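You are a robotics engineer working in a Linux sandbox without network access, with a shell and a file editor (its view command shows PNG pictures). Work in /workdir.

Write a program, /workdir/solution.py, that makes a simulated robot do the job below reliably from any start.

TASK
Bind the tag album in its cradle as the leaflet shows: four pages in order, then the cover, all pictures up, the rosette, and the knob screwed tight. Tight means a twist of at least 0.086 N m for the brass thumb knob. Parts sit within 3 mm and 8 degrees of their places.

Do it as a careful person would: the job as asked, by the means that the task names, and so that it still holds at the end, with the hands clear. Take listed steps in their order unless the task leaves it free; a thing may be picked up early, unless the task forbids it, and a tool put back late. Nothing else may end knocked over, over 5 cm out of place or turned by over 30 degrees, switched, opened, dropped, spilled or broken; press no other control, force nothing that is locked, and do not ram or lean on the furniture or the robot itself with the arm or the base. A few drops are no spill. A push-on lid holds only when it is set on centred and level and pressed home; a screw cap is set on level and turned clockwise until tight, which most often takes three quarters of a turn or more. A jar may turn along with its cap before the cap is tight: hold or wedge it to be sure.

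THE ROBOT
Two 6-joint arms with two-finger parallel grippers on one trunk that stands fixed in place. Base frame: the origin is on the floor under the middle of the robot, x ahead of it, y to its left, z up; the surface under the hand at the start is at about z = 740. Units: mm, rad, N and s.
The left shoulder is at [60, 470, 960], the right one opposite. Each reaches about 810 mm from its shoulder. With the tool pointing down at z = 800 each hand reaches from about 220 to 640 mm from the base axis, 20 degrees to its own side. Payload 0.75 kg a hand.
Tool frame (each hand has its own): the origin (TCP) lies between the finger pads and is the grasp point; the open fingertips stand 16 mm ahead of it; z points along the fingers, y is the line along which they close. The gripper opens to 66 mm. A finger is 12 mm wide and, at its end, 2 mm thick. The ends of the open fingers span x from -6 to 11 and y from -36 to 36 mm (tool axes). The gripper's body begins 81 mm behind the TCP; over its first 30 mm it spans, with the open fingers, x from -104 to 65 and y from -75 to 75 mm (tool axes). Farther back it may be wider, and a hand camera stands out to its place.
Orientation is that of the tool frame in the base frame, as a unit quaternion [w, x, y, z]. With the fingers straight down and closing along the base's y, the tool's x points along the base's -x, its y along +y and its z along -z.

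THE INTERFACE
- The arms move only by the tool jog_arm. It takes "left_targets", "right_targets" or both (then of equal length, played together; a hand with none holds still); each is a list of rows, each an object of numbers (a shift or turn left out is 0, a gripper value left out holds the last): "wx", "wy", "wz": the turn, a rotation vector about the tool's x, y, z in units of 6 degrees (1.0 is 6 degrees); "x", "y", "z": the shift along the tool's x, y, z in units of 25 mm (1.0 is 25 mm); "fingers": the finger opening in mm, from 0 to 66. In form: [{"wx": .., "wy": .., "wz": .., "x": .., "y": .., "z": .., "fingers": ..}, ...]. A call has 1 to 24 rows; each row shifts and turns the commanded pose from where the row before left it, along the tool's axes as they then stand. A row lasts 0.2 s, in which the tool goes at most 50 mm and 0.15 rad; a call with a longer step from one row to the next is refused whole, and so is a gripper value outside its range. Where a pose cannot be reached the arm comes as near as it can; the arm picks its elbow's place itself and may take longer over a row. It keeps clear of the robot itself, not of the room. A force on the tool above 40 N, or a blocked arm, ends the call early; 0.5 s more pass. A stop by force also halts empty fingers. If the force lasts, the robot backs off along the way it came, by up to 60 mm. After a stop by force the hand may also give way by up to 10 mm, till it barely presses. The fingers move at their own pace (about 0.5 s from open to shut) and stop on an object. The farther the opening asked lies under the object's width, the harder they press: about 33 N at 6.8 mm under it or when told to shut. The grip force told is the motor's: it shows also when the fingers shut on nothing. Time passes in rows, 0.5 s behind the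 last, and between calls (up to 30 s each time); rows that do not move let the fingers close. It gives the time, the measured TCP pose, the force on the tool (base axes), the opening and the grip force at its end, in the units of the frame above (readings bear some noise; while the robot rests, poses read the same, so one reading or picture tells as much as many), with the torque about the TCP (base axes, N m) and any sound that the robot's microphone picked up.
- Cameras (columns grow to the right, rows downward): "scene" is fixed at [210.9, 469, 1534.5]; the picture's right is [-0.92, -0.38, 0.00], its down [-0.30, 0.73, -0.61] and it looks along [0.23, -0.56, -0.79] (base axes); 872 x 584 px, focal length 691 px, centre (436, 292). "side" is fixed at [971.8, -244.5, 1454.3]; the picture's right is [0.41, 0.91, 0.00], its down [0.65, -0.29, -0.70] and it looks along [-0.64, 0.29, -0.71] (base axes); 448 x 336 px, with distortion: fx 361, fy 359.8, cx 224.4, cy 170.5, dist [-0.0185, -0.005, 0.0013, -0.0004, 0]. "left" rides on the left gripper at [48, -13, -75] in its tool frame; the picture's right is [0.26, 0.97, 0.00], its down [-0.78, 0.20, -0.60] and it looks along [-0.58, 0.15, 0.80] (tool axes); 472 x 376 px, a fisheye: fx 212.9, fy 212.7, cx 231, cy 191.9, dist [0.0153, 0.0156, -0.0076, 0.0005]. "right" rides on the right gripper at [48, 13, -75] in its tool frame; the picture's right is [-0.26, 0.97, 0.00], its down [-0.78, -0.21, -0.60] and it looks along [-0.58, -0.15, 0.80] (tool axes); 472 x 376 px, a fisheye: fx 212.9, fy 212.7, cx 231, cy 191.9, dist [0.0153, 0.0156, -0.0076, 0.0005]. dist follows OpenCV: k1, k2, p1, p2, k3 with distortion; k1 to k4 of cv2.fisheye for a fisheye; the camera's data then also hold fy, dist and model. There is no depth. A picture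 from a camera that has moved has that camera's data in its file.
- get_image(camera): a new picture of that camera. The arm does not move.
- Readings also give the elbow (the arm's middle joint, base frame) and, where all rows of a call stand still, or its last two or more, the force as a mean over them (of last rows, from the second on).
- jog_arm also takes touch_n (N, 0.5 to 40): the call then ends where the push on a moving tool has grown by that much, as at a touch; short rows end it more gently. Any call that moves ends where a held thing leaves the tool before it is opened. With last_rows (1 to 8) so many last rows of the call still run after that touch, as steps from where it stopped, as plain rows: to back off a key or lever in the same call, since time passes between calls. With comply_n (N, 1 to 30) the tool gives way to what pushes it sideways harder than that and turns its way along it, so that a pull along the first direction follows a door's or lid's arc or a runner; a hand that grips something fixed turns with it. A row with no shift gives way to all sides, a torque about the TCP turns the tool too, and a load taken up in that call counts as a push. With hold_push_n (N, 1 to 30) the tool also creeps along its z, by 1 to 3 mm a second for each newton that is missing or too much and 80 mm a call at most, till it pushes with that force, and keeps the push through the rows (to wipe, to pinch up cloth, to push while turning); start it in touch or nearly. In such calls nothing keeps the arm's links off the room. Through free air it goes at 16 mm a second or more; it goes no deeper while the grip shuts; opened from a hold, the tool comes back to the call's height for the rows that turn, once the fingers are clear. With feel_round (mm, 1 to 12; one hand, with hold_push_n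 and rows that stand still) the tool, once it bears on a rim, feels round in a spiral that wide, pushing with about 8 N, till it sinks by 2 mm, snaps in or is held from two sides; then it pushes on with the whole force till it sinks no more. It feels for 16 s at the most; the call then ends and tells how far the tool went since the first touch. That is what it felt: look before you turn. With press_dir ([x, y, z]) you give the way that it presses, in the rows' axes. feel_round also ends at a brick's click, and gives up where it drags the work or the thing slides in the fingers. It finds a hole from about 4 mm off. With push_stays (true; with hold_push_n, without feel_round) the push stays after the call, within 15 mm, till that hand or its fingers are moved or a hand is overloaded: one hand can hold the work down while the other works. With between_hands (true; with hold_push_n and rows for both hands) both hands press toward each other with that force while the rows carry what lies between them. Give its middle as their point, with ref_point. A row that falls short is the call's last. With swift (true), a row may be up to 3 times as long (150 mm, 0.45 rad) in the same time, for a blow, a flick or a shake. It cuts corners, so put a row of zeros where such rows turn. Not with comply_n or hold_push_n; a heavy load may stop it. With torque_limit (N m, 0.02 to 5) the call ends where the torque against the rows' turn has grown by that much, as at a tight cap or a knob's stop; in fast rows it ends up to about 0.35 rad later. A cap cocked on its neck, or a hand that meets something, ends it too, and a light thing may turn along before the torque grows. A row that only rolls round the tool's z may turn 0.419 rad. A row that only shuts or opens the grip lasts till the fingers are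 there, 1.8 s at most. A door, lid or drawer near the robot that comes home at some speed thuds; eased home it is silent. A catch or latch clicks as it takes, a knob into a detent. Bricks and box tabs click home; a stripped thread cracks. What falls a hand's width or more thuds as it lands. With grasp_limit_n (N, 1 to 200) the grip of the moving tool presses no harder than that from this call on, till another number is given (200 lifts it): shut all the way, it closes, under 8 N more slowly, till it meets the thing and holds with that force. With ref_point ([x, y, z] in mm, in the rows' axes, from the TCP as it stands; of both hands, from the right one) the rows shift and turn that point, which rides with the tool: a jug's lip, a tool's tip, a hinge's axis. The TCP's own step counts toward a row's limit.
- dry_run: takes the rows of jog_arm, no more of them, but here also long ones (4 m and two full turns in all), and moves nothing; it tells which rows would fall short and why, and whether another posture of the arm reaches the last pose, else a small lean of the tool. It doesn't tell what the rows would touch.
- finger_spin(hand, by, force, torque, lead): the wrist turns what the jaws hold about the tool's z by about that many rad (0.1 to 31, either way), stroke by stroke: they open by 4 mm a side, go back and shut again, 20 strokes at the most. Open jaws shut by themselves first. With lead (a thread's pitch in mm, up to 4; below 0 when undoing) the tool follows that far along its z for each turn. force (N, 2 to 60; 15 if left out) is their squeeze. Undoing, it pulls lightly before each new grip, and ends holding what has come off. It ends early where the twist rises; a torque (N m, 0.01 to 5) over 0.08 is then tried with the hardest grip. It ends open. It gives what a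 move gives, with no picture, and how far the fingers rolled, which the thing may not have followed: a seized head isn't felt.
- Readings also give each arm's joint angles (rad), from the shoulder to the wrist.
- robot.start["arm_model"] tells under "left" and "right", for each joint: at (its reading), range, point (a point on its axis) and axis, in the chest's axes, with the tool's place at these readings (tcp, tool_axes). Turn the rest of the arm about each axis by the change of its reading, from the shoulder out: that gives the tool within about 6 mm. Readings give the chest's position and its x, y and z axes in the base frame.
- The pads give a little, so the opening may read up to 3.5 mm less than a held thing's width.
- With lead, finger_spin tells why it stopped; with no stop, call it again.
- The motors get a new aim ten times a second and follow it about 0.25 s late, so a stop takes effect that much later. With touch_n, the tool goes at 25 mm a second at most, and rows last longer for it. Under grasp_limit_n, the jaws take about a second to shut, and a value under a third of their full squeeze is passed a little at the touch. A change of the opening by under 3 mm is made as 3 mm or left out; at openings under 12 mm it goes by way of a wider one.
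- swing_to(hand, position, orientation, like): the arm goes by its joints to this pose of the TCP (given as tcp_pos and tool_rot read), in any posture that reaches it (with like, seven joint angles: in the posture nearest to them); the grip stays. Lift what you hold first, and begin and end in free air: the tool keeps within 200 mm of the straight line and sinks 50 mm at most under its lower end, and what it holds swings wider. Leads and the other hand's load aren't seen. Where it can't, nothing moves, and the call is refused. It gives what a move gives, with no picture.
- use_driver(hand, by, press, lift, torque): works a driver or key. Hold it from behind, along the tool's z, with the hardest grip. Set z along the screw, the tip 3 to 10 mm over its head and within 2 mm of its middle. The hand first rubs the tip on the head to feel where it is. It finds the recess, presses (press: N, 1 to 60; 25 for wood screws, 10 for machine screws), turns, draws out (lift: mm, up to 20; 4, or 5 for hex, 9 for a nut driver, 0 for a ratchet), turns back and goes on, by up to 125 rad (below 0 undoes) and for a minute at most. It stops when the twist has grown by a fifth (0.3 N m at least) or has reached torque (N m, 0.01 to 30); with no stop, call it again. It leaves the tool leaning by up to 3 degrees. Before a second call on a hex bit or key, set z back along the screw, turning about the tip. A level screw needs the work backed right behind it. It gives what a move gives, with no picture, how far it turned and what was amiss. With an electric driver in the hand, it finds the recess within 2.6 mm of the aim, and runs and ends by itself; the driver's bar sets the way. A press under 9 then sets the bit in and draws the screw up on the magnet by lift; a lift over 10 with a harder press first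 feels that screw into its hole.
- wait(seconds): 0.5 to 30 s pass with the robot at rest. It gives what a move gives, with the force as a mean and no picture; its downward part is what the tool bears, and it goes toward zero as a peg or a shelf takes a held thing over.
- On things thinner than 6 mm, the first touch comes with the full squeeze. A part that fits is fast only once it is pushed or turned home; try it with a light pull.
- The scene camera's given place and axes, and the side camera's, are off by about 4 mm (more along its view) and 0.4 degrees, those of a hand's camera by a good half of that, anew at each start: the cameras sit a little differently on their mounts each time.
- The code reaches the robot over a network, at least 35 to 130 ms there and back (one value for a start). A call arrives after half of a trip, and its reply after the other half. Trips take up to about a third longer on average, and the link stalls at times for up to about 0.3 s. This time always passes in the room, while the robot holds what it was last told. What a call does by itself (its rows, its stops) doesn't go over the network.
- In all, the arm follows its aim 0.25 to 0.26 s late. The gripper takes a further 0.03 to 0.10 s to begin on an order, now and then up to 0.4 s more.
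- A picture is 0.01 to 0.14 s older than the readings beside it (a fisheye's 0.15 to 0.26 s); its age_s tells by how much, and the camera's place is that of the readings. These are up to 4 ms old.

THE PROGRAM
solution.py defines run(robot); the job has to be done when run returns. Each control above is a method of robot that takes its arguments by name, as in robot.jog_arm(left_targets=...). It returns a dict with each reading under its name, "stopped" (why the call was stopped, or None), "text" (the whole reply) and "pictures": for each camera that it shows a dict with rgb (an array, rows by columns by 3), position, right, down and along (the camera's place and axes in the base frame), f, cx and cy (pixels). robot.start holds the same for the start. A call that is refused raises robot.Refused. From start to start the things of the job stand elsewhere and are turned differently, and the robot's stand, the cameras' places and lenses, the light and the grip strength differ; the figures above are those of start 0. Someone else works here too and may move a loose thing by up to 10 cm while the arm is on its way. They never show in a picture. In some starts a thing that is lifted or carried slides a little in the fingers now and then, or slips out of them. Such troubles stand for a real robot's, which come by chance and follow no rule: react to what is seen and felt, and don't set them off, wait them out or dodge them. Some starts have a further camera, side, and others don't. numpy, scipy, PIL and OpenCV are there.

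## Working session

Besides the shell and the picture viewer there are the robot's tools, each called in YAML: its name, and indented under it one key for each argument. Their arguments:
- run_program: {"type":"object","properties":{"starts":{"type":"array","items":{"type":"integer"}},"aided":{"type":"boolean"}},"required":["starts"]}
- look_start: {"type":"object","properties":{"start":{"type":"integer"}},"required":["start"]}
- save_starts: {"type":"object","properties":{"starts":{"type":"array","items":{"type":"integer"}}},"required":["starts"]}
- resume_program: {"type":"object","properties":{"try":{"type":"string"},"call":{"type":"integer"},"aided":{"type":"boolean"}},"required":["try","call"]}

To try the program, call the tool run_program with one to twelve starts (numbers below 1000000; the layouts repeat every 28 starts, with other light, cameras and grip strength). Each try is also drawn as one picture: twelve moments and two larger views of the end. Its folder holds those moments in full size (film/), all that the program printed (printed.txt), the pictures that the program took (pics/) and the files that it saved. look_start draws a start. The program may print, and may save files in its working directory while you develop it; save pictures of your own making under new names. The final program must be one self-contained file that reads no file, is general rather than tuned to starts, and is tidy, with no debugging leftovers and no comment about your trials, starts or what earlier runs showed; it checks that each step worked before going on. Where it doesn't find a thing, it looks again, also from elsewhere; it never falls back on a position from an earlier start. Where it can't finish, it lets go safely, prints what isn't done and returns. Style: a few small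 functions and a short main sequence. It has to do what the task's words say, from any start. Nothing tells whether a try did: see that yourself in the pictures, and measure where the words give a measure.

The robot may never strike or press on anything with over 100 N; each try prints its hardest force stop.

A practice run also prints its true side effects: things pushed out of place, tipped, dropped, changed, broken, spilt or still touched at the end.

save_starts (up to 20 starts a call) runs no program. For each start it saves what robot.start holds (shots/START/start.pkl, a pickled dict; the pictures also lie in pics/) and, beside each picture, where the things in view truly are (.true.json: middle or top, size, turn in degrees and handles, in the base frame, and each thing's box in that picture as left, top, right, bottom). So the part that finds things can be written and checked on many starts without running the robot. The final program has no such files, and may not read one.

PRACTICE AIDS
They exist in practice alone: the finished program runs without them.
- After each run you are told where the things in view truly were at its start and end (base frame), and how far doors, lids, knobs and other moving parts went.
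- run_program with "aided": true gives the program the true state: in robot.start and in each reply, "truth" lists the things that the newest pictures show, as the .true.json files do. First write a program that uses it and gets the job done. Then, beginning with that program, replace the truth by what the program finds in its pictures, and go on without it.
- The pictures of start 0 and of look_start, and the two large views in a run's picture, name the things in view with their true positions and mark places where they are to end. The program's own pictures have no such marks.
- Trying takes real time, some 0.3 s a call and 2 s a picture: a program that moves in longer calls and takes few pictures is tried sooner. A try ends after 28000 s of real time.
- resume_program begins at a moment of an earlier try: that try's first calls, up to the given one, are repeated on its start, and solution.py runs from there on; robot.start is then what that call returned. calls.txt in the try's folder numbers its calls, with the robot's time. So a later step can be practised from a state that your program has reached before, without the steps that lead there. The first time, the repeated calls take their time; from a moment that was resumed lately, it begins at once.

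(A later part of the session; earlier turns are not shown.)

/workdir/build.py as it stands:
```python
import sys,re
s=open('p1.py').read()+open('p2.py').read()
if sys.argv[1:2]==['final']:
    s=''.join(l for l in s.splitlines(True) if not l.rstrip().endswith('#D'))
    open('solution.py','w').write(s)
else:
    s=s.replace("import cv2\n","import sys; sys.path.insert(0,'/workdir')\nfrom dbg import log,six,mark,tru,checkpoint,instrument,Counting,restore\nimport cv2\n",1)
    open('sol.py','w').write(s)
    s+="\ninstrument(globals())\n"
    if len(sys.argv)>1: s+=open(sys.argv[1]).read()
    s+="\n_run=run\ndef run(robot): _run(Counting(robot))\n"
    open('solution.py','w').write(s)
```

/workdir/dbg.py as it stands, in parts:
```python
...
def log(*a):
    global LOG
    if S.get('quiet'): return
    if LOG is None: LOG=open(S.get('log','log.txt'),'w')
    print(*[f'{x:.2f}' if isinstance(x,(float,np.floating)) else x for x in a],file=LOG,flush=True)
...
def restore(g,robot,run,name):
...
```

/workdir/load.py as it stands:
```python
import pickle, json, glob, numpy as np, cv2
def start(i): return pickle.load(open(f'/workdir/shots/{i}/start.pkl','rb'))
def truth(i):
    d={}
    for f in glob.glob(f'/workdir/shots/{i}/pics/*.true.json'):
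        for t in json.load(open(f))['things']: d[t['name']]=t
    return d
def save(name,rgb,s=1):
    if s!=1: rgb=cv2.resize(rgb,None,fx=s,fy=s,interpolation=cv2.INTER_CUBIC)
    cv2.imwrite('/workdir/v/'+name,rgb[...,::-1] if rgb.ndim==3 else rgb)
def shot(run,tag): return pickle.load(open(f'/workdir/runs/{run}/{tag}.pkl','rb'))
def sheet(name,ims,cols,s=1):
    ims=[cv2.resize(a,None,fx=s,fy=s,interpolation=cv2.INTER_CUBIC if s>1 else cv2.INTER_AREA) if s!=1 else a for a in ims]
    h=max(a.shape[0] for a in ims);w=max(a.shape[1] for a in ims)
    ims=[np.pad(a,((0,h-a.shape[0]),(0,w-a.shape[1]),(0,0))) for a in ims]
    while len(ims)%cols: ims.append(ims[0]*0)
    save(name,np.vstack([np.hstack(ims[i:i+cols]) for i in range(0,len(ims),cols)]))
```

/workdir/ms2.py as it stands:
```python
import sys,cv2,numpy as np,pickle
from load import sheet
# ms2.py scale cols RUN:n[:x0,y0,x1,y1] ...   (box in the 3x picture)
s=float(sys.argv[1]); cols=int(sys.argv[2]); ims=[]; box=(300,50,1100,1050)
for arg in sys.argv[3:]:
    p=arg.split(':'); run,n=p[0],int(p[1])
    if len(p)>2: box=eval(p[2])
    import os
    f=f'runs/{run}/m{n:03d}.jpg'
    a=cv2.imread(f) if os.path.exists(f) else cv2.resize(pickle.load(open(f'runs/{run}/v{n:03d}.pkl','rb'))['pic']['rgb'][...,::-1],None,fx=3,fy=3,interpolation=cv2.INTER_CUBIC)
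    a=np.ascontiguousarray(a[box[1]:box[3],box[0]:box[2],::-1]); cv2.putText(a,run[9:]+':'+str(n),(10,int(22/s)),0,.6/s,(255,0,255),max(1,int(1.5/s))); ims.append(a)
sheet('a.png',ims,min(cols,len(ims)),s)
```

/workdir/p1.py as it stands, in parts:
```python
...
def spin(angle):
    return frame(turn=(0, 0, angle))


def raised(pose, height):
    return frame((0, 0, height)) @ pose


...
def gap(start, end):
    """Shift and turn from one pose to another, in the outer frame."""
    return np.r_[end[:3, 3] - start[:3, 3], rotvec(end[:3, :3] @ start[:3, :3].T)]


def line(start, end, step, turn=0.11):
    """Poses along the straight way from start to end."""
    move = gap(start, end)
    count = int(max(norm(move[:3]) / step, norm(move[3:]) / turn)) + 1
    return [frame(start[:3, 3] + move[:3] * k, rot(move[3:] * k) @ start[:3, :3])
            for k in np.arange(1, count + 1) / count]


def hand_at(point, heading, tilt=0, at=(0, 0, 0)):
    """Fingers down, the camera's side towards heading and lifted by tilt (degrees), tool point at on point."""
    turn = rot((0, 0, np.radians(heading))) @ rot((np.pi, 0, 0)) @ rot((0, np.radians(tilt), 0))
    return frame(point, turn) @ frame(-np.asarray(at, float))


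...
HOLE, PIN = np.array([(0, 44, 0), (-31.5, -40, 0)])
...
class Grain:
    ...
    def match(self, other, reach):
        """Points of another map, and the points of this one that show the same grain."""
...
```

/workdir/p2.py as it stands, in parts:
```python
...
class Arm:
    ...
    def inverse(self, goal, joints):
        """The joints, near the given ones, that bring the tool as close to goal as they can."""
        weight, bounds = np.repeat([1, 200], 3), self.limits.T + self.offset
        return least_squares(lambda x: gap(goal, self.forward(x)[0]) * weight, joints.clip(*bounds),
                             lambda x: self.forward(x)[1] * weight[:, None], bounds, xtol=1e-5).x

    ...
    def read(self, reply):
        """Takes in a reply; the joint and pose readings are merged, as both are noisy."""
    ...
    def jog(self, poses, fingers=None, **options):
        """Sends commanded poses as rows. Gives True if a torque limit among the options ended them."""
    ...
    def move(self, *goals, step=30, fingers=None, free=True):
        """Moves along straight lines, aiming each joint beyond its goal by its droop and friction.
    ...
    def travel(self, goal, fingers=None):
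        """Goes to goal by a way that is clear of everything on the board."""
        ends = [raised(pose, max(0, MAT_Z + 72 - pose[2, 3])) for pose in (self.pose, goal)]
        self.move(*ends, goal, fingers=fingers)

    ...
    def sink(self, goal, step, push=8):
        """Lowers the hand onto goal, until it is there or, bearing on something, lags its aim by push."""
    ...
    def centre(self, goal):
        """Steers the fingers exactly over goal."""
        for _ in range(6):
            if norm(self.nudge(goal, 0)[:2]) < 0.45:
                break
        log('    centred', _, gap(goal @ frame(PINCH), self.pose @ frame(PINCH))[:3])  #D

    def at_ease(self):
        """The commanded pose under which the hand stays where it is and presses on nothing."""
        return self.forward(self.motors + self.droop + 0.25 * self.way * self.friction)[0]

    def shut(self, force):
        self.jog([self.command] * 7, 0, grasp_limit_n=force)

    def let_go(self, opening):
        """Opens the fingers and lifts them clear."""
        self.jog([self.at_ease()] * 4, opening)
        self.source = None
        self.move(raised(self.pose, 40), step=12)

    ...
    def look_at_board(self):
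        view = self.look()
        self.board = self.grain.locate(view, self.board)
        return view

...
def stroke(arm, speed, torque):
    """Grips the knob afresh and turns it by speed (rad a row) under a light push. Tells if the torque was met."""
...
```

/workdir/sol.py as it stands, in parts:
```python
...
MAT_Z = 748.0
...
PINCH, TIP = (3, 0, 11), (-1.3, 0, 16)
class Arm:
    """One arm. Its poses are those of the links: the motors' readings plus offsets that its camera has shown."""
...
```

```bash
cd /workdir && grep -h "checkpoint screw" runs/023_start{19,1,3}/log.txt; cat > x_tq.py <<'E'
RUN='023_start19'
def run(robot):
    bench = restore(globals(), robot, RUN, 'screw'); arm = bench.arms[0]
    def grip(height=0):
        return arm.board @ hand_at(HOLE + (0, 0, 33.5 + height), 240, 0, (1.5, 0, 16))
    def yaw():
        r=robot.get_image(camera='scene'); r2=[t for t in r['truth'] if 'knob' in t['name']]
        return int(r2[0]['yaw']) if r2 else None
    for _ in range(12): stroke(arm, 0.13, 0.04)
    for k in range(11):
        off = gap(grip(), arm.pose)
        if norm(off[:2]) > 4 or abs(off[2]) > 2.5:
            arm.travel(grip(28), 28); arm.look_at_board(); arm.move(grip(15), step=8); arm.sink(grip(), 3); arm.jog([arm.at_ease()])
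        if norm(gap(grip(), arm.pose)[:2]) > 1.2: arm.centre(grip())
        start = arm.command
        if k: arm.shut(200); arm.jog([raised(start, -7)])
        base = arm.command; out=[]
        d = 0.05 if k<7 else 0.03
        for i in range(1, 13):
            arm.jog([base @ spin(d * (i - 0.5)), base @ spin(d * i)])
            lag = (arm.inverse(arm.command, arm.motors) - arm.motors)[5]*1000
            out.append(f"{lag:.0f}/{arm.reply['left_moment'][2]*100:.0f}" + (f">{yaw()}" if i%2==0 and k else ''))
        log('TQ', k, gap(grip(), arm.pose)[:3], arm.opening, arm.reply['left_grip_force'], *out)
        arm.jog([start @ spin(d*12)]*4, 28); arm.jog(line(arm.command, start, 48, .14))
    arm.let_go(28)
E
python3 build.py x_tq.py
```

```text
checkpoint screw call 465
checkpoint screw call 439
checkpoint screw call 400
```

resume_program:
  try: "023_start19"
  call: 400
  aided: true

```text
start 19: the program crashed; ended at 490 s after 1 calls; force stops 1, the hardest at 40 N; side effects: album cover is still touched; picture: runs/024_start19/film.png
truly, at the start (base frame, mm): pink tag page middle [439.0, -255.0, 759.0], turned -90.0 degrees; green tag page middle [614.0, 125.0, 759.0], turned -90.0 degrees; blue tag page middle [574.0, -255.0, 759.0], turned -90.0 degrees; yellow tag page middle [414.0, 125.0, 759.0], turned -90.0 degrees; album front cover middle [514.0, 125.0, 759.0], turned -90.0 degrees; rosette washer middle [444.0, -125.0, 759.0], turned -90.0 degrees; brass thumb knob middle [535.0, 26.0, 753.0], turned 74.0 degrees; album project board middle [514.0, -65.0, 762.0], turned -90.0 degrees; album back cover middle [544.0, -65.0, 774.0], turned -90.0 degrees
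truly, at the end (base frame, mm): pink tag page middle [436.0, 14.0, 764.0], turned -94.0 degrees; green tag page middle [436.0, 13.0, 766.0], turned -94.0 degrees; blue tag page middle [436.0, 13.0, 769.0], turned -94.0 degrees; yellow tag page middle [436.0, 13.0, 771.0], turned -94.0 degrees; album front cover middle [436.0, 13.0, 774.0], turned -94.0 degrees; rosette washer middle [439.0, 57.0, 776.0], turned -110.0 degrees; brass thumb knob middle [433.0, 106.0, 753.0], turned 70.0 degrees; album back cover middle [436.0, 14.0, 774.0], turned -94.0 degrees; album project board middle [406.0, 16.0, 762.0], turned -94.0 degrees; album leaflet middle [801.0, -164.0, 873.0], turned -91.0 degrees
Traceback (most recent call last):
  File "solution.py", line 1022, in run
    def run(robot): _run(Counting(robot))
                    ~~~~^^^^^^^^^^^^^^^^^
  File "solution.py", line 1003, in run
    for _ in range(12): stroke(arm, 0.13, 0.04)
                        ~~~~~~^^^^^^^^^^^^^^^^^
  File "solution.py", line 911, in stroke
    arm.travel(grip(28), 28)
    ~~~~~~~~~~^^^^^^^^^^^^^^
  File "solution.py", line 550, in travel
    self.move(*ends, goal, fingers=fingers)
    ~~~~~~~~~^^^^^^^^^^^^^^^^^^^^^^^^^^^^^^
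  File "solution.py", line 541, in move
    self.jog([self.forward(aim)[0] for aim in aims + aims[-1:]], fingers)
    ~~~~~~~~^^^^^^^^^^^^^^^^^^^^^^^^^^^^^^^^^^^^^^^^^^^^^^^^^^^^^^^^^^^^^
  File "solution.py", line 525, in jog
    raise Trouble(reply["stopped"])
<run_path>.Trouble: stopped in row 9 (left hand): the force on the tool passed its limit at 40 N (the readings are from after the stop); the commanded pose is now the measured one
```

resume_program:
  try: "023_start19"
  call: 465
  aided: true

```text
start 19: the program ran to its end; ended at 1029 s after 364 calls; force stops 0; side effects: none; picture: runs/025_start19/film.png
truly, at the start (base frame, mm): pink tag page middle [439.0, -255.0, 759.0], turned -90.0 degrees; green tag page middle [614.0, 125.0, 759.0], turned -90.0 degrees; blue tag page middle [574.0, -255.0, 759.0], turned -90.0 degrees; yellow tag page middle [414.0, 125.0, 759.0], turned -90.0 degrees; album front cover middle [514.0, 125.0, 759.0], turned -90.0 degrees; rosette washer middle [444.0, -125.0, 759.0], turned -90.0 degrees; brass thumb knob middle [535.0, 26.0, 753.0], turned 74.0 degrees; album project board middle [514.0, -65.0, 762.0], turned -90.0 degrees; album back cover middle [544.0, -65.0, 774.0], turned -90.0 degrees
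truly, at the end (base frame, mm): yellow tag page middle [433.0, 17.0, 772.0], turned -94.0 degrees; album front cover middle [433.0, 17.0, 774.0], turned -94.0 degrees; rosette washer middle [437.0, 61.0, 777.0], turned -97.0 degrees; brass thumb knob middle [437.0, 61.0, 783.0], turned 40.0 degrees; album back cover middle [433.0, 17.0, 774.0], turned -95.0 degrees; album project board middle [403.0, 19.0, 762.0], turned -94.0 degrees; album leaflet middle [801.0, -164.0, 873.0], turned -91.0 degrees
```

```bash
cd /workdir; grep "^TQ" runs/025_start19/log.txt | sed -e 's/  */ /g'
```

```text
TQ 0 [ 0.4 1.4 -0.4] 28.10 0.10 -9/3 -8/3 -11/2 -9/4 -10/3 -11/2 -4/-3 -10/2 -8/0 -10/3 -7/2 -7/7
TQ 1 [ 0.8 -1.5 -1.1] 17.50 20.80 -16/3 -17/7>-168 -12/8 -11/6>-174 -12/7 -15/8>-179 -14/12 -15/6>176 -17/6 -16/7>170 -15/6 -10/5>164
TQ 2 [ 1.4 -1.4 -1. ] 17.50 20.60 -12/3 -15/6>159 -12/4 -19/4>153 -20/10 -19/2>148 -15/8 -17/6>142 -17/5 -20/4>136 -19/6 -20/9>131
TQ 3 [ 0.9 -1.7 -1.6] 17.50 21.40 -15/4 -17/4>125 -16/8 -18/6>120 -18/4 -17/13>114 -18/7 -18/4>108 -19/8 -22/7>102 -20/3 -19/9>97
TQ 4 [ 1.2 -0.7 -3. ] 17.50 20.90 -24/9 -20/10>92 -18/11 -22/15>86 -23/14 -25/13>80 -26/15 -27/16>75 -21/16 -28/14>69 -27/17 -24/12>63
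TQ 5 [ 1.5 -0.7 -3.7] 17.80 21.10 -32/20 -28/18>59 -29/25 -33/24>54 -31/22 -32/21>51 -34/18 -28/17>51 -20/11 -24/15>50 -30/15 -22/12>50
TQ 6 [ 0.3 -1.1 -0.7] 18.20 21.00 -20/11 -27/13>51 -30/16 -34/25>49 -34/20 -31/25>45 -33/27 -28/23>44 -26/17 -27/22>43 -32/18 -31/19>43
TQ 7 [-0.4 -1.8 -0.9] 17.50 21.10 -28/11 -22/7>43 -22/8 -24/11>43 -23/8 -25/7>43 -25/12 -31/14>43 -31/17 -35/21>43 -34/27 -37/25>42
TQ 8 [ 0.1 -1.8 -1.8] 17.50 21.10 -29/5 -28/7>42 -25/8 -20/8>42 -22/4 -22/1>42 -17/1 -18/3>42 -23/12 -27/14>42 -29/22 -26/22>41
TQ 9 [-0. -2. -2.1] 17.50 21.40 -22/12 -23/4>41 -23/11 -18/0>41 -22/5 -17/-1>41 -19/5 -25/8>41 -25/7 -27/13>41 -27/18 -28/21>40
TQ 10 [-0.4 -2.5 -2.2] 17.20 20.70 -19/12 -20/9>41 -23/5 -20/4>41 -24/6 -20/6>41 -24/3 -24/8>41 -25/9 -29/16>40 -27/15 -26/14>40
```

```bash
cd /workdir && cat > t26.py <<'E'
import re,glob,numpy as np,collections,sys
R=collections.defaultdict(list)
for f in sorted(glob.glob(sys.argv[1]+'/log.txt')):
    L=[l for l in open(f).read().split('\n') if not l.startswith(('    move','    grain','    recog'))]
    for i,l in enumerate(L):
        if l.startswith('TROUBLE') and ('start13' in f or 'start17' in f or '023_start9' in f and 'rosette' in l): break
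        m=re.match(r'    measure (.*) v(\d+) first (\S+) best (\S+)',l)
        if not m: continue
        nxt=' '.join(L[i+1:i+2]); n3=' '.join(L[i+1:i+4]); prev=L[i-1]
        c='seat' if 'seated' in nxt else 'held' if 'mouth' in nxt or 'grip' in prev else 'onpost' if 'on post' in n3 else 'pick' if 'sink' in nxt else 'exam'
        R[m[1],c].append((float(m[4]),f[5:8]+'_'+f[14:-8]+':'+m[2]))
for k,v in sorted(R.items()): v.sort(); print(k,len(v),'median',v[len(v)//2][0],*[f'{a}@{b}' for a,b in v[:4]])
E
python3 t26.py 'runs/02[13]_*'; python3 - <<'E'
import re,glob,json
for f in sorted(glob.glob('runs/02[13]_*/log.txt')):
    s=int(f.split('start')[1].split('/')[0]); T={t['name']:t for g in glob.glob(f'shots/{s}/pics/*.true.json') for t in json.load(open(g))['things']}
    t=open(f).read().split('===== knob ')
    if len(t)<2 or 'brass thumb knob' not in T or 'album back cover' not in T: continue
    m=re.search(r'crossing \[([^\]]*)\]',t[1]); k,b=T['brass thumb knob']['centre'],T['album back cover']['centre']
    print(s,m[1],k[0]-b[0],k[1]-b[1],end=' | ')
E
```

```text
('back cover', 'exam') 104 median 0.94 0.78@021_2:11 0.8@023_6:13 0.82@023_5:13 0.84@023_9:11
('blue page', 'exam') 16 median 1.0 1.0@021_14:28 1.0@021_1:41 1.0@021_2:28 1.0@021_4:41
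('blue page', 'held') 64 median 0.96 0.9@021_14:31 0.9@021_7:36 0.9@023_10:21 0.9@023_12:30
('blue page', 'pick') 16 median 1.0 1.0@021_14:29 1.0@021_1:42 1.0@021_2:29 1.0@021_4:42
('blue page', 'seat') 20 median 0.96 0.91@023_10:25 0.91@023_17:33 0.93@023_17:34 0.93@023_1:37
('front cover', 'exam') 15 median 1.0 0.99@021_14:42 0.99@023_12:42 0.99@023_16:43 0.99@023_1:46
('front cover', 'held') 60 median 0.93 0.87@023_1:49 0.87@023_5:48 0.88@023_9:54 0.9@021_4:59
('front cover', 'pick') 15 median 1.0 0.99@021_7:48 0.99@023_5:45 0.99@023_9:50 1.0@021_14:43
('front cover', 'seat') 30 median 0.86 0.71@023_16:74 0.71@023_1:78 0.73@021_2:75 0.73@021_7:81
('green page', 'exam') 19 median 1.0 0.57@023_9:27 0.66@023_13:18 0.67@023_9:28 1.0@021_14:21
('green page', 'held') 66 median 0.98 0.93@023_5:28 0.94@023_19:30 0.95@023_9:33 0.96@021_2:25
('green page', 'pick') 18 median 1.0 0.65@023_13:19 0.93@023_9:29 1.0@021_14:22 1.0@021_1:31
('green page', 'seat') 17 median 0.94 0.85@023_9:25 0.9@023_16:27 0.91@023_9:34 0.93@023_3:25
('knob', 'exam') 30 median 1.0 0.49@021_7:77 0.67@021_7:76 0.87@023_5:61 0.98@021_2:64
('knob', 'held') 55 median 0.81 0.67@021_2:67 0.7@021_2:68 0.7@021_2:69 0.7@023_19:70
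('knob', 'onpost') 52 median 0.64 0.4@023_3:64 0.47@023_1:77 0.51@023_10:61 0.51@023_8:76
('knob', 'pick') 14 median 1.0 0.89@023_16:62 0.93@023_12:60 0.93@023_5:63 0.98@021_7:65
('pink page', 'exam') 18 median 1.0 1.0@021_14:14 1.0@021_17:5 1.0@021_1:23 1.0@021_2:14
('pink page', 'held') 81 median 0.98 0.93@021_4:31 0.93@023_16:19 0.93@023_5:21 0.95@021_4:21
('pink page', 'pick') 18 median 1.0 1.0@021_14:15 1.0@021_17:6 1.0@021_1:24 1.0@021_2:15
('pink page', 'seat') 18 median 0.92 0.88@023_1:23 0.89@023_3:18 0.89@023_9:20 0.9@021_4:33
('rosette', 'exam') 30 median 1.0 0.84@021_7:55 0.93@023_12:50 0.93@023_9:57 0.94@021_7:54
('rosette', 'held') 60 median 0.94 0.58@023_5:56 0.61@023_5:55 0.61@023_5:57 0.64@023_10:46
('rosette', 'onpost') 30 median 0.96 0.37@023_9:63 0.93@023_16:59 0.94@021_14:56 0.94@021_14:57
('rosette', 'pick') 15 median 1.0 0.6@023_5:53 0.79@023_10:42 0.96@021_14:51 0.96@021_7:56
('yellow page', 'exam') 16 median 1.0 1.0@021_14:35 1.0@021_2:35 1.0@021_2:40 1.0@021_4:48
('yellow page', 'held') 61 median 0.99 0.94@021_7:42 0.94@023_3:35 0.97@023_19:46 0.97@023_5:39
('yellow page', 'pick') 16 median 1.0 1.0@021_14:36 1.0@021_2:36 1.0@021_2:41 1.0@021_4:49
('yellow page', 'seat') 21 median 0.93 0.88@023_8:50 0.89@023_6:44 0.9@023_12:40 0.9@023_1:45
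14 -17.3  88.8  10.1 -18.0 89.0 | 2 -61.8 -47.4  10.7 -62.0 -48.0 | 4 -107.4   -2.1   10.9 -109.0 -2.0 | 7 -55.2  82.6  11.6 -56.0 83.0 | 1 -127.    44.6    9.8 -127.0 44.0 | 10 -112.7  -14.9   10.4 -113.0 -15.0 | 12 -104.8  -15.7   10.2 -105.0 -16.0 | 16 -91.8  86.3   9.8 -93.0 86.0 | 17 -56.6  19.2  11.1 -57.0 19.0 | 19 -8.7 91.  10.5 -9.0 91.0 | 3 -71.7  73.4   9.9 -72.0 73.0 | 5 -89.3 -11.    9.9 -90.0 -11.0 | 6 -69.5  81.5  10.8 -70.0 81.0 | 8 -2.5 86.  11.  -3.0 86.0 | 
```

```bash
cd /workdir && sed -n '/===== green/,/===== blue/p' runs/023_start9/log.txt | grep "measure\|find\|  T (\|TROUBLE" | sed -e 's/  */ /g' | cut -c1-150; python3 ms2.py 0.5 4 023_start9:27 023_start9:28 023_start9:29 023_start5:53:400,300,900,900 023_start5:55 023_start10:42 023_start10:46 023_start3:64
```

```text
 find green page scene 0.72 [ 78. 184. 12. 0. 0. 0.]
 measure green page v21 first 1.00 best 1.00 [ 1.2 0.7 0.9 0.1 0.5 -1. ]
 measure green page v22 first 1.00 best 1.00 [ 0.5 -0.5 -0.4 0.3 -0.2 -0. ]
 measure green page v23 first 0.97 best 0.97 [-0. 0.1 0.2 0. -1.5 0. ]
 measure green page v24 first 0.98 best 0.98 [-0.4 0.2 -7.3 1.6 1.4 0.1]
!! STOP stopped in row 2 (left hand): the held thing left the tool; the commanded pose is now the measured one
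TROUBLE stopped in row 2 (left hand): the held thing left the tool; the commanded pose is now the measured one
 measure green page v25 first 0.38 best 0.85 [ -3. -1.9 15. 7.5 -19.2 9.7]
 T ('tag page', [431.0, 18.0, 782.0], -81.0, 21) ('back cove', [433.0, 20.0, 774.0], -92.0, 0)
TROUBLE the green page is not on the post
 find green page left 0.62 [ 4. -16. 12. -0. -0. -162.]
 measure green page v27 first 0.46 best 0.57 [-3.9 0.7 8.7 -6.1 -1.4 -1. ]
 measure green page v28 first 0.52 best 0.67 [ 1.2 -12.8 14.7 4.6 -12.6 -1.7]
 measure green page v29 first 0.65 best 0.93 [ 3.2 -4.6 8. 1.2 -7.9 -1.3]
 measure green page v30 first 0.99 best 0.99 [-1.4 0.4 0.4 0. 1.1 0.1]
 measure green page v31 first 0.97 best 0.97 [-0.3 -0.3 -0.5 -0.1 0.1 0.1]
 measure green page v32 first 0.98 best 0.98 [ 0. 0. -0. -0. 0.1 0. ]
 measure green page v33 first 0.95 best 0.95 [ 0. -0. 0. 0.1 -0. -0. ]
 measure green page v34 first 0.91 best 0.91 [ 0.1 0.9 -0. -0.4 0.4 -0.1]
 T ('tag page', [434.0, 20.0, 767.0], -92.0, 0) ('back cove', [433.0, 20.0, 774.0], -92.0, 0)
```

View /workdir/v/a.png

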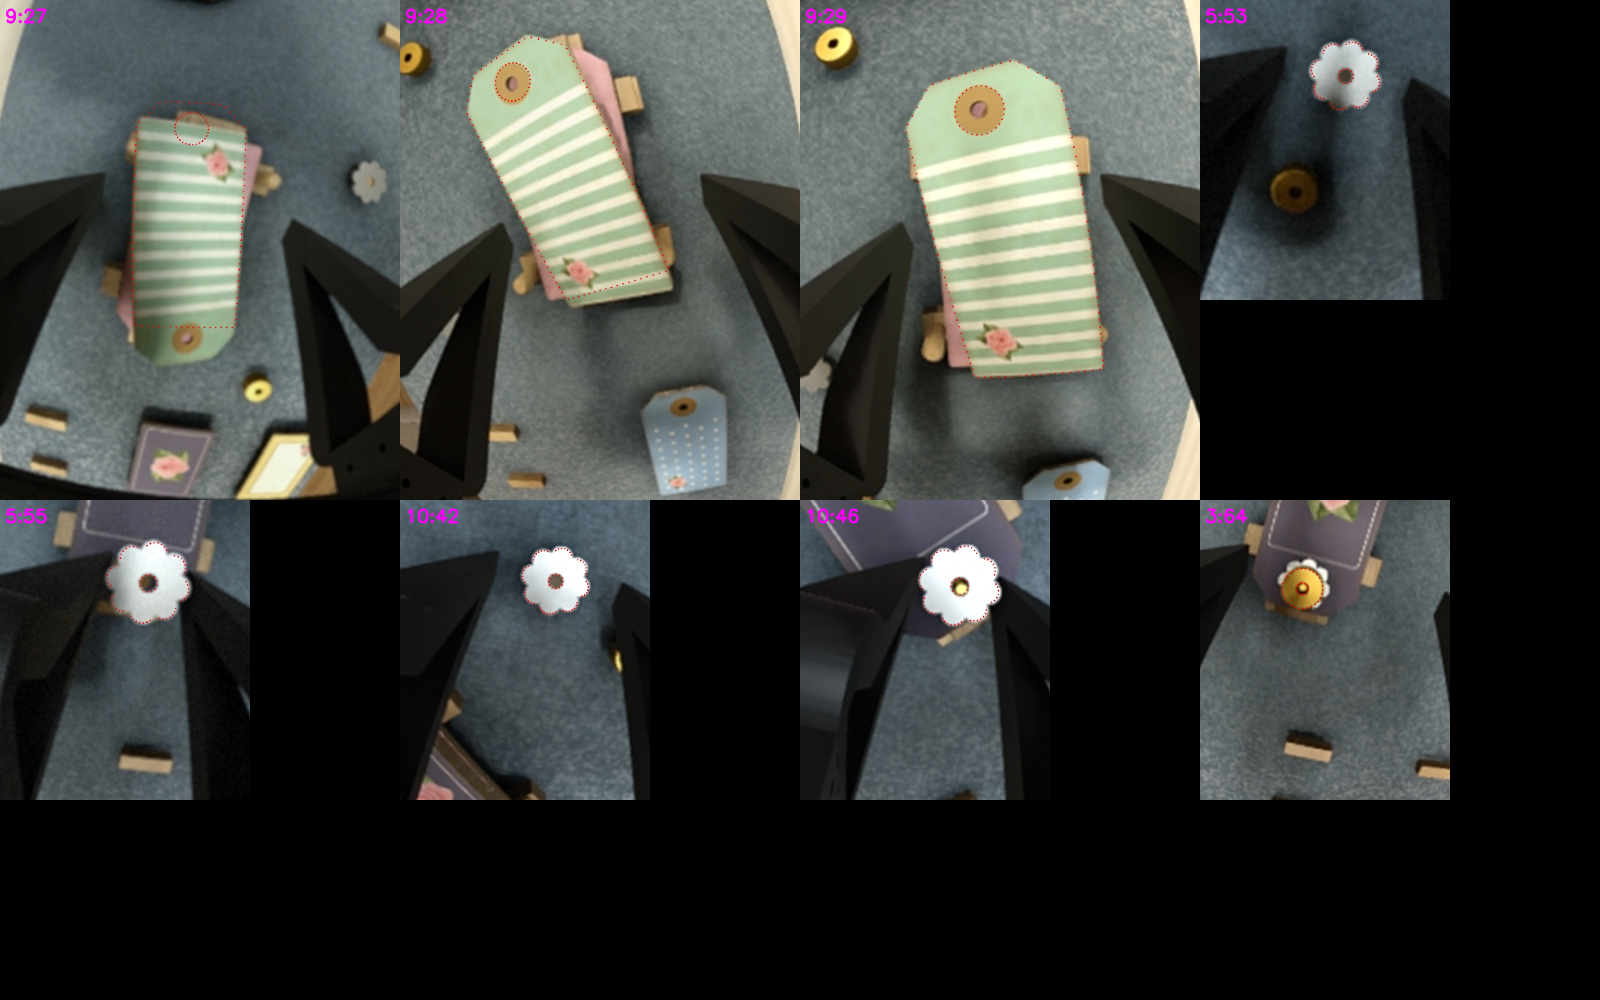

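```bash
cd /workdir && python3 - <<'E'
import re,glob,json,numpy as np,collections
for t in json.load(open(glob.glob('shots/0/pics/*scene*.true.json')[0]))['things']:
    if 'board' in t['name'] or 'leaf' in t['name']: print(t)
N=['pink page','green page','blue page','yellow page','front cover']; R=collections.defaultdict(list)
for f in sorted(glob.glob('runs/02[13]_*/log.txt')):
    L=open(f).read().split('\n'); v=''
    for l in L:
        m=re.match(r'    measure (.*) v(\d+) ',l)
        if m: v=m[2]
        m=re.match(r'    recognise (.*) \[(.*)\]',l)
        if m and m[1] in N:
            s=np.array(m[2].split(),float); i=N.index(m[1]); r=[s[j] for j in range(max(0,i-1),5) if j!=i]
            R[m[1]].append((round(s[i]-max(r),1),s[i],f[5:8]+'_'+f[14:-8]+':'+v))
for k,v in R.items(): print(k,len(v),[(float(a),float(b),c) for a,b,c in sorted(v)[:9]])
E
grep -h "crossing" runs/023_start{5,10,9,3}/log.txt | tr '\n' ' '; grep -h "find" runs/02[13]_start{1,2,3,4,5,6,7,8,10,12,14,16,19}/log.txt 2>/dev/null | grep -v "back cover" | sed -e 's/  */ /g' -e 's/\[ /[/' | awk '{n=$2; i=($2=="rosette"||$2=="knob")?3:4; print n,$i,$(i+1),$(i+2),$(i+3)}' | sort | awk '$3<0.66' | tr '\n' ';'
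```

```text
{'name': 'album project board', 'centre': [464.0, -15.0, 762.0], 'size': [700.0, 300.0, 44.0], 'yaw': -90.0, 'tilt': 0, 'foot_top_z': [740.0, 784.0], 'box': [148, 141, 534, 584]}
pink page 48 [(3.1, 5.8, '021_17:27'), (3.5, 6.4, '021_17:31'), (4.1, 7.6, '021_2:20'), (4.2, 8.6, '021_1:23'), (4.3, 7.1, '021_17:21'), (4.4, 6.5, '021_17:11'), (4.4, 6.5, '021_17:22'), (4.5, 8.2, '021_1:29'), (4.6, 8.3, '021_17:23')]
green page 46 [(-7.4, 0.4, '023_13:33'), (-1.8, 1.4, '023_13:60'), (-1.6, 1.5, '023_13:64'), (0.2, 4.5, '023_13:25'), (0.5, 4.2, '023_13:18'), (1.3, 5.0, '023_13:24'), (2.4, 3.5, '023_13:47'), (2.7, 7.1, '023_10:12'), (3.1, 7.1, '023_12:20')]
blue page 36 [(0.0, 4.3, '023_1:31'), (2.3, 5.8, '021_1:41'), (3.2, 5.8, '021_1:47'), (3.3, 6.2, '023_12:27'), (4.5, 5.7, '021_2:34'), (4.5, 6.2, '021_1:48'), (4.8, 5.9, '021_2:28'), (4.9, 6.7, '023_6:30'), (5.2, 6.2, '023_5:30')]
yellow page 37 [(-6.8, 0.5, '021_2:38'), (5.1, 6.7, '021_14:41'), (5.1, 6.8, '023_1:44'), (5.3, 6.7, '021_4:55'), (5.3, 6.8, '021_4:54'), (5.8, 6.6, '023_3:39'), (6.0, 6.9, '023_17:41'), (6.2, 6.7, '023_19:48'), (6.3, 6.8, '023_8:50')]
front cover 45 [(5.8, 6.9, '023_12:48'), (5.9, 7.3, '023_10:33'), (6.0, 6.8, '023_9:49'), (6.1, 6.8, '021_7:47'), (6.2, 6.7, '021_14:72'), (6.2, 6.7, '023_16:74'), (6.2, 7.0, '023_17:48'), (6.2, 7.6, '023_8:51'), (6.4, 6.4, '021_7:81')]
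    crossing [-98.7 -60.   11. ]     crossing [-0.6 44.7 29.7]     crossing [-89.3 -11.    9.9]     crossing [-0.8 44.1 45.4]     crossing [-0.3 44.2 42.3]     crossing [-100.   -59.7   11.4]     crossing [ 1.2 43.4 30.2]     crossing [-112.7  -14.9   10.4]     crossing [-0.6 44.1 44.4]     crossing [ 0.5 43.9 38.5]     crossing [-99.1 -60.2  12.1]     crossing [ 0.8 45.5 52.1]     crossing [-104.6  -59.    14.2]     crossing [-99.2 -59.8  13.3]     crossing [-0.2 44.7 29.7]     crossing [-71.7  73.4   9.9]     crossing [-0.7 44.3 46.3]     crossing [ 0.2 44.5 40.2] blue left 0.24 [-176. 176.;blue left 0.46 [42. -186.;blue right 0.38 [0. -12.;blue right 0.44 [26. -190.;blue scene 0.21 [-156. 226.;blue scene 0.58 [30. -194.;blue scene 0.61 [40. -196.;blue scene 0.63 [28. -194.;blue side 0.37 [28. -192.;front left 0.62 [-40. 202.;front left 0.63 [-32. 194.;front scene 0.19 [-40. -358.;front scene 0.33 [-34. 184.;front scene 0.37 [-28. 166.;front scene 0.41 [-26. 188.;front scene 0.47 [-34. 168.;front scene 0.62 [-30. 186.;front side 0.53 [-32. 192.;front side 0.54 [-36. 214.;front side 0.60 [-46. 188.;green left 0.43 [132. 4.;green left 0.43 [50. 198.;green right 0.42 [140. -110.;green right 0.55 [100. 158.;green scene 0.46 [100. 136.;green scene 0.46 [138. 74.;green scene 0.52 [104. 156.;green scene 0.61 [70. 190.;green side 0.57 [68. 196.;green side 0.61 [66. 212.;green side 0.62 [54. 188.;knob scene 0.40 [-32. 27.;knob scene 0.43 [-87. -6.;knob scene 0.53 [-62. -49.;knob side 0.42 [-93. -18.;knob side 0.64 [-72. -42.;pink scene 0.29 [-36. 376.;pink scene 0.36 [-30. 186.;rosette scene 0.35 [118. 238.;rosette scene 0.48 [-100. -58.;yellow scene 0.39 [-86. -368.;yellow scene 0.41 [-38. -368.;yellow scene 0.50 [-126. 192.;yellow scene 0.52 [-126. 188.;yellow side 0.59 [-128.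 192.;yellow side 0.64 [-144. 192.;yellow side 0.65 [-134. 212.;
```

```bash
cd /workdir && cat > t27.py <<'E'
import pickle,glob,dbg,re
dbg.S['quiet']=1
from sol import *
class R: start=pickle.load(open('shots/0/start.pkl','rb'))
A={s:Arm(R,s) for s in('left','right')}; J={s:[] for s in A}
for f in sorted(glob.glob('runs/023_start[15689]/v*.pkl')+glob.glob('runs/023_start1[0269]/v*.pkl')):
    d=pickle.load(open(f,'rb')); a=A[d['side']]; j=a.motors
    for p in line(a.pose,d['tool'],100,.3): j=a.inverse(p,j)
    J[d['side']].append(j)
np.set_printoptions(precision=2)
for s in J: print(s,np.min(J[s],0),np.max(J[s],0))
a=A['left']
for xy in ((370,30),(330,-40),(430,64),(300,110)):
  for tilt in (5,20,35):
    o=[]
    for turn in (-90,-60,-30,0,30,60,90):
        g=hand_at((*xy,760),-90+turn,tilt,PINCH); j=a.motors
        for p in line(a.pose,g,100,.3): j=a.inverse(p,j)
        o.append(np.round(j[3:],1))
    print(xy,tilt,*o)
for s in A:
    a=A[s]; g=hand_at((330, 390 * a.sign, MAT_Z + 250), 1.25 * a.heading, 10); j=a.motors
    for p in line(a.pose,g,100,.3): j=a.inverse(p,j)
    print('park',j)
z=[]
for f in glob.glob('runs/02[13]_*/log.txt'):
    for m in re.finditer(r'hole \[([^\]]*)\] tail \[([^\]]*)\]',open(f).read()):
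        h,t=(np.array(x.split(),float) for x in m.groups())
        if max(h[2],t[2])<1.6: z.append((h[2]+t[2])/2)
print(np.sort(z)[:12],np.sort(z)[-6:],len(z))
E
python3 t27.py
```

```text
left [ 0.06  0.16  0.3  -0.01  0.45  0.05] [1.06 1.2  2.29 2.11 1.34 2.59]
right [0.41 0.18 0.58 0.17 0.43 1.32] [0.87 1.14 2.14 0.93 1.29 2.45]
(370, 30) 5 [0.1 1.2 0.9] [0.1 1.1 1.4] [0.1 1.  1.9] [0.1 1.  2.5] [0.  0.9 3. ] [0.3 0.7 3.1] [0.9 0.2 3.1]
(370, 30) 20 [0.3 1.5 0.8] [0.4 1.2 1.2] [0.4 0.9 1.6] [0.4 0.7 2.2] [0.1 0.5 3. ] [0.4 0.3 3.1] [-0.4  0.8 -1.8]
(370, 30) 35 [0.4 1.7 0.8] [0.6 1.4 1.1] [0.8 0.9 1.3] [1.  0.5 1.5] [0.8 0.1 2.3] [ 2.1 -0.4  1.5] [-0.9  0.8 -1.4]
(330, -40) 5 [0.1 1.4 1. ] [0.1 1.3 1.5] [0.1 1.2 2.1] [0.  1.1 2.6] [0.1 1.1 3.1] [0.4 0.7 3.1] [1.1 0.2 3.1]
(330, -40) 20 [0.3 1.6 1. ] [0.4 1.3 1.4] [0.4 1.  1.8] [0.3 0.7 2.4] [0.1 0.6 3.1] [0.5 0.3 3.1] [-0.4  1.  -1.7]
(330, -40) 35 [0.5 1.6 0.9] [0.6 1.4 1.3] [0.8 0.9 1.5] [0.9 0.4 1.8] [0.1 0.2 3.1] [ 2.3 -0.5  1.4] [-0.7  1.  -1.4]
(430, 64) 5 [0.1 1.3 0.8] [0.1 1.2 1.3] [0.1 1.1 1.8] [0.1 1.  2.3] [0.  1.  2.9] [0.2 0.8 3.1] [0.7 0.4 3.1]
(430, 64) 20 [0.2 1.7 0.7] [0.3 1.4 1.1] [0.4 1.  1.5] [0.4 0.7 2. ] [0.2 0.6 2.8] [0.3 0.4 3.1] [-0.4  0.8 -1.9]
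(430, 64) 35 [0.4 1.7 0.7] [0.6 1.6 1.1] [0.7 1.1 1.3] [0.9 0.6 1.5] [0.9 0.2 2. ] [ 2.1 -0.3  1.3] [-0.9  0.7 -1.5]
(300, 110) 5 [0.1 0.9 0.9] [0.1 0.8 1.4] [0.1 0.8 1.9] [0.1 0.7 2.5] [0.  0.7 3.1] [0.4 0.5 3.1] [1.  0.1 3.1]
(300, 110) 20 [0.3 1.1 0.7] [0.4 0.9 1.1] [0.5 0.7 1.4] [0.6 0.4 2. ] [0.1 0.3 3. ] [0.5 0.1 3.1] [-0.6  0.6 -1.5]
(300, 110) 35 [0.4 1.4 0.6] [0.6 1.1 0.8] [1.  0.8 1. ] [1.5 0.4 1. ] [2.9 0.2 0.2] [ 1.4 -0.3  2.2] [-1.1  0.7 -1. ]
park [ 0.17 -0.21  2.02  0.17  1.37  1.31]
park [ 0.17 -0.21  2.02  0.17  1.37  1.31]
[-2.95 -0.9  -0.85 -0.8  -0.8  -0.8  -0.8  -0.75 -0.75 -0.7  -0.7  -0.65] [-0.1  -0.05 -0.05 -0.05 -0.05  0.1 ] 91
```

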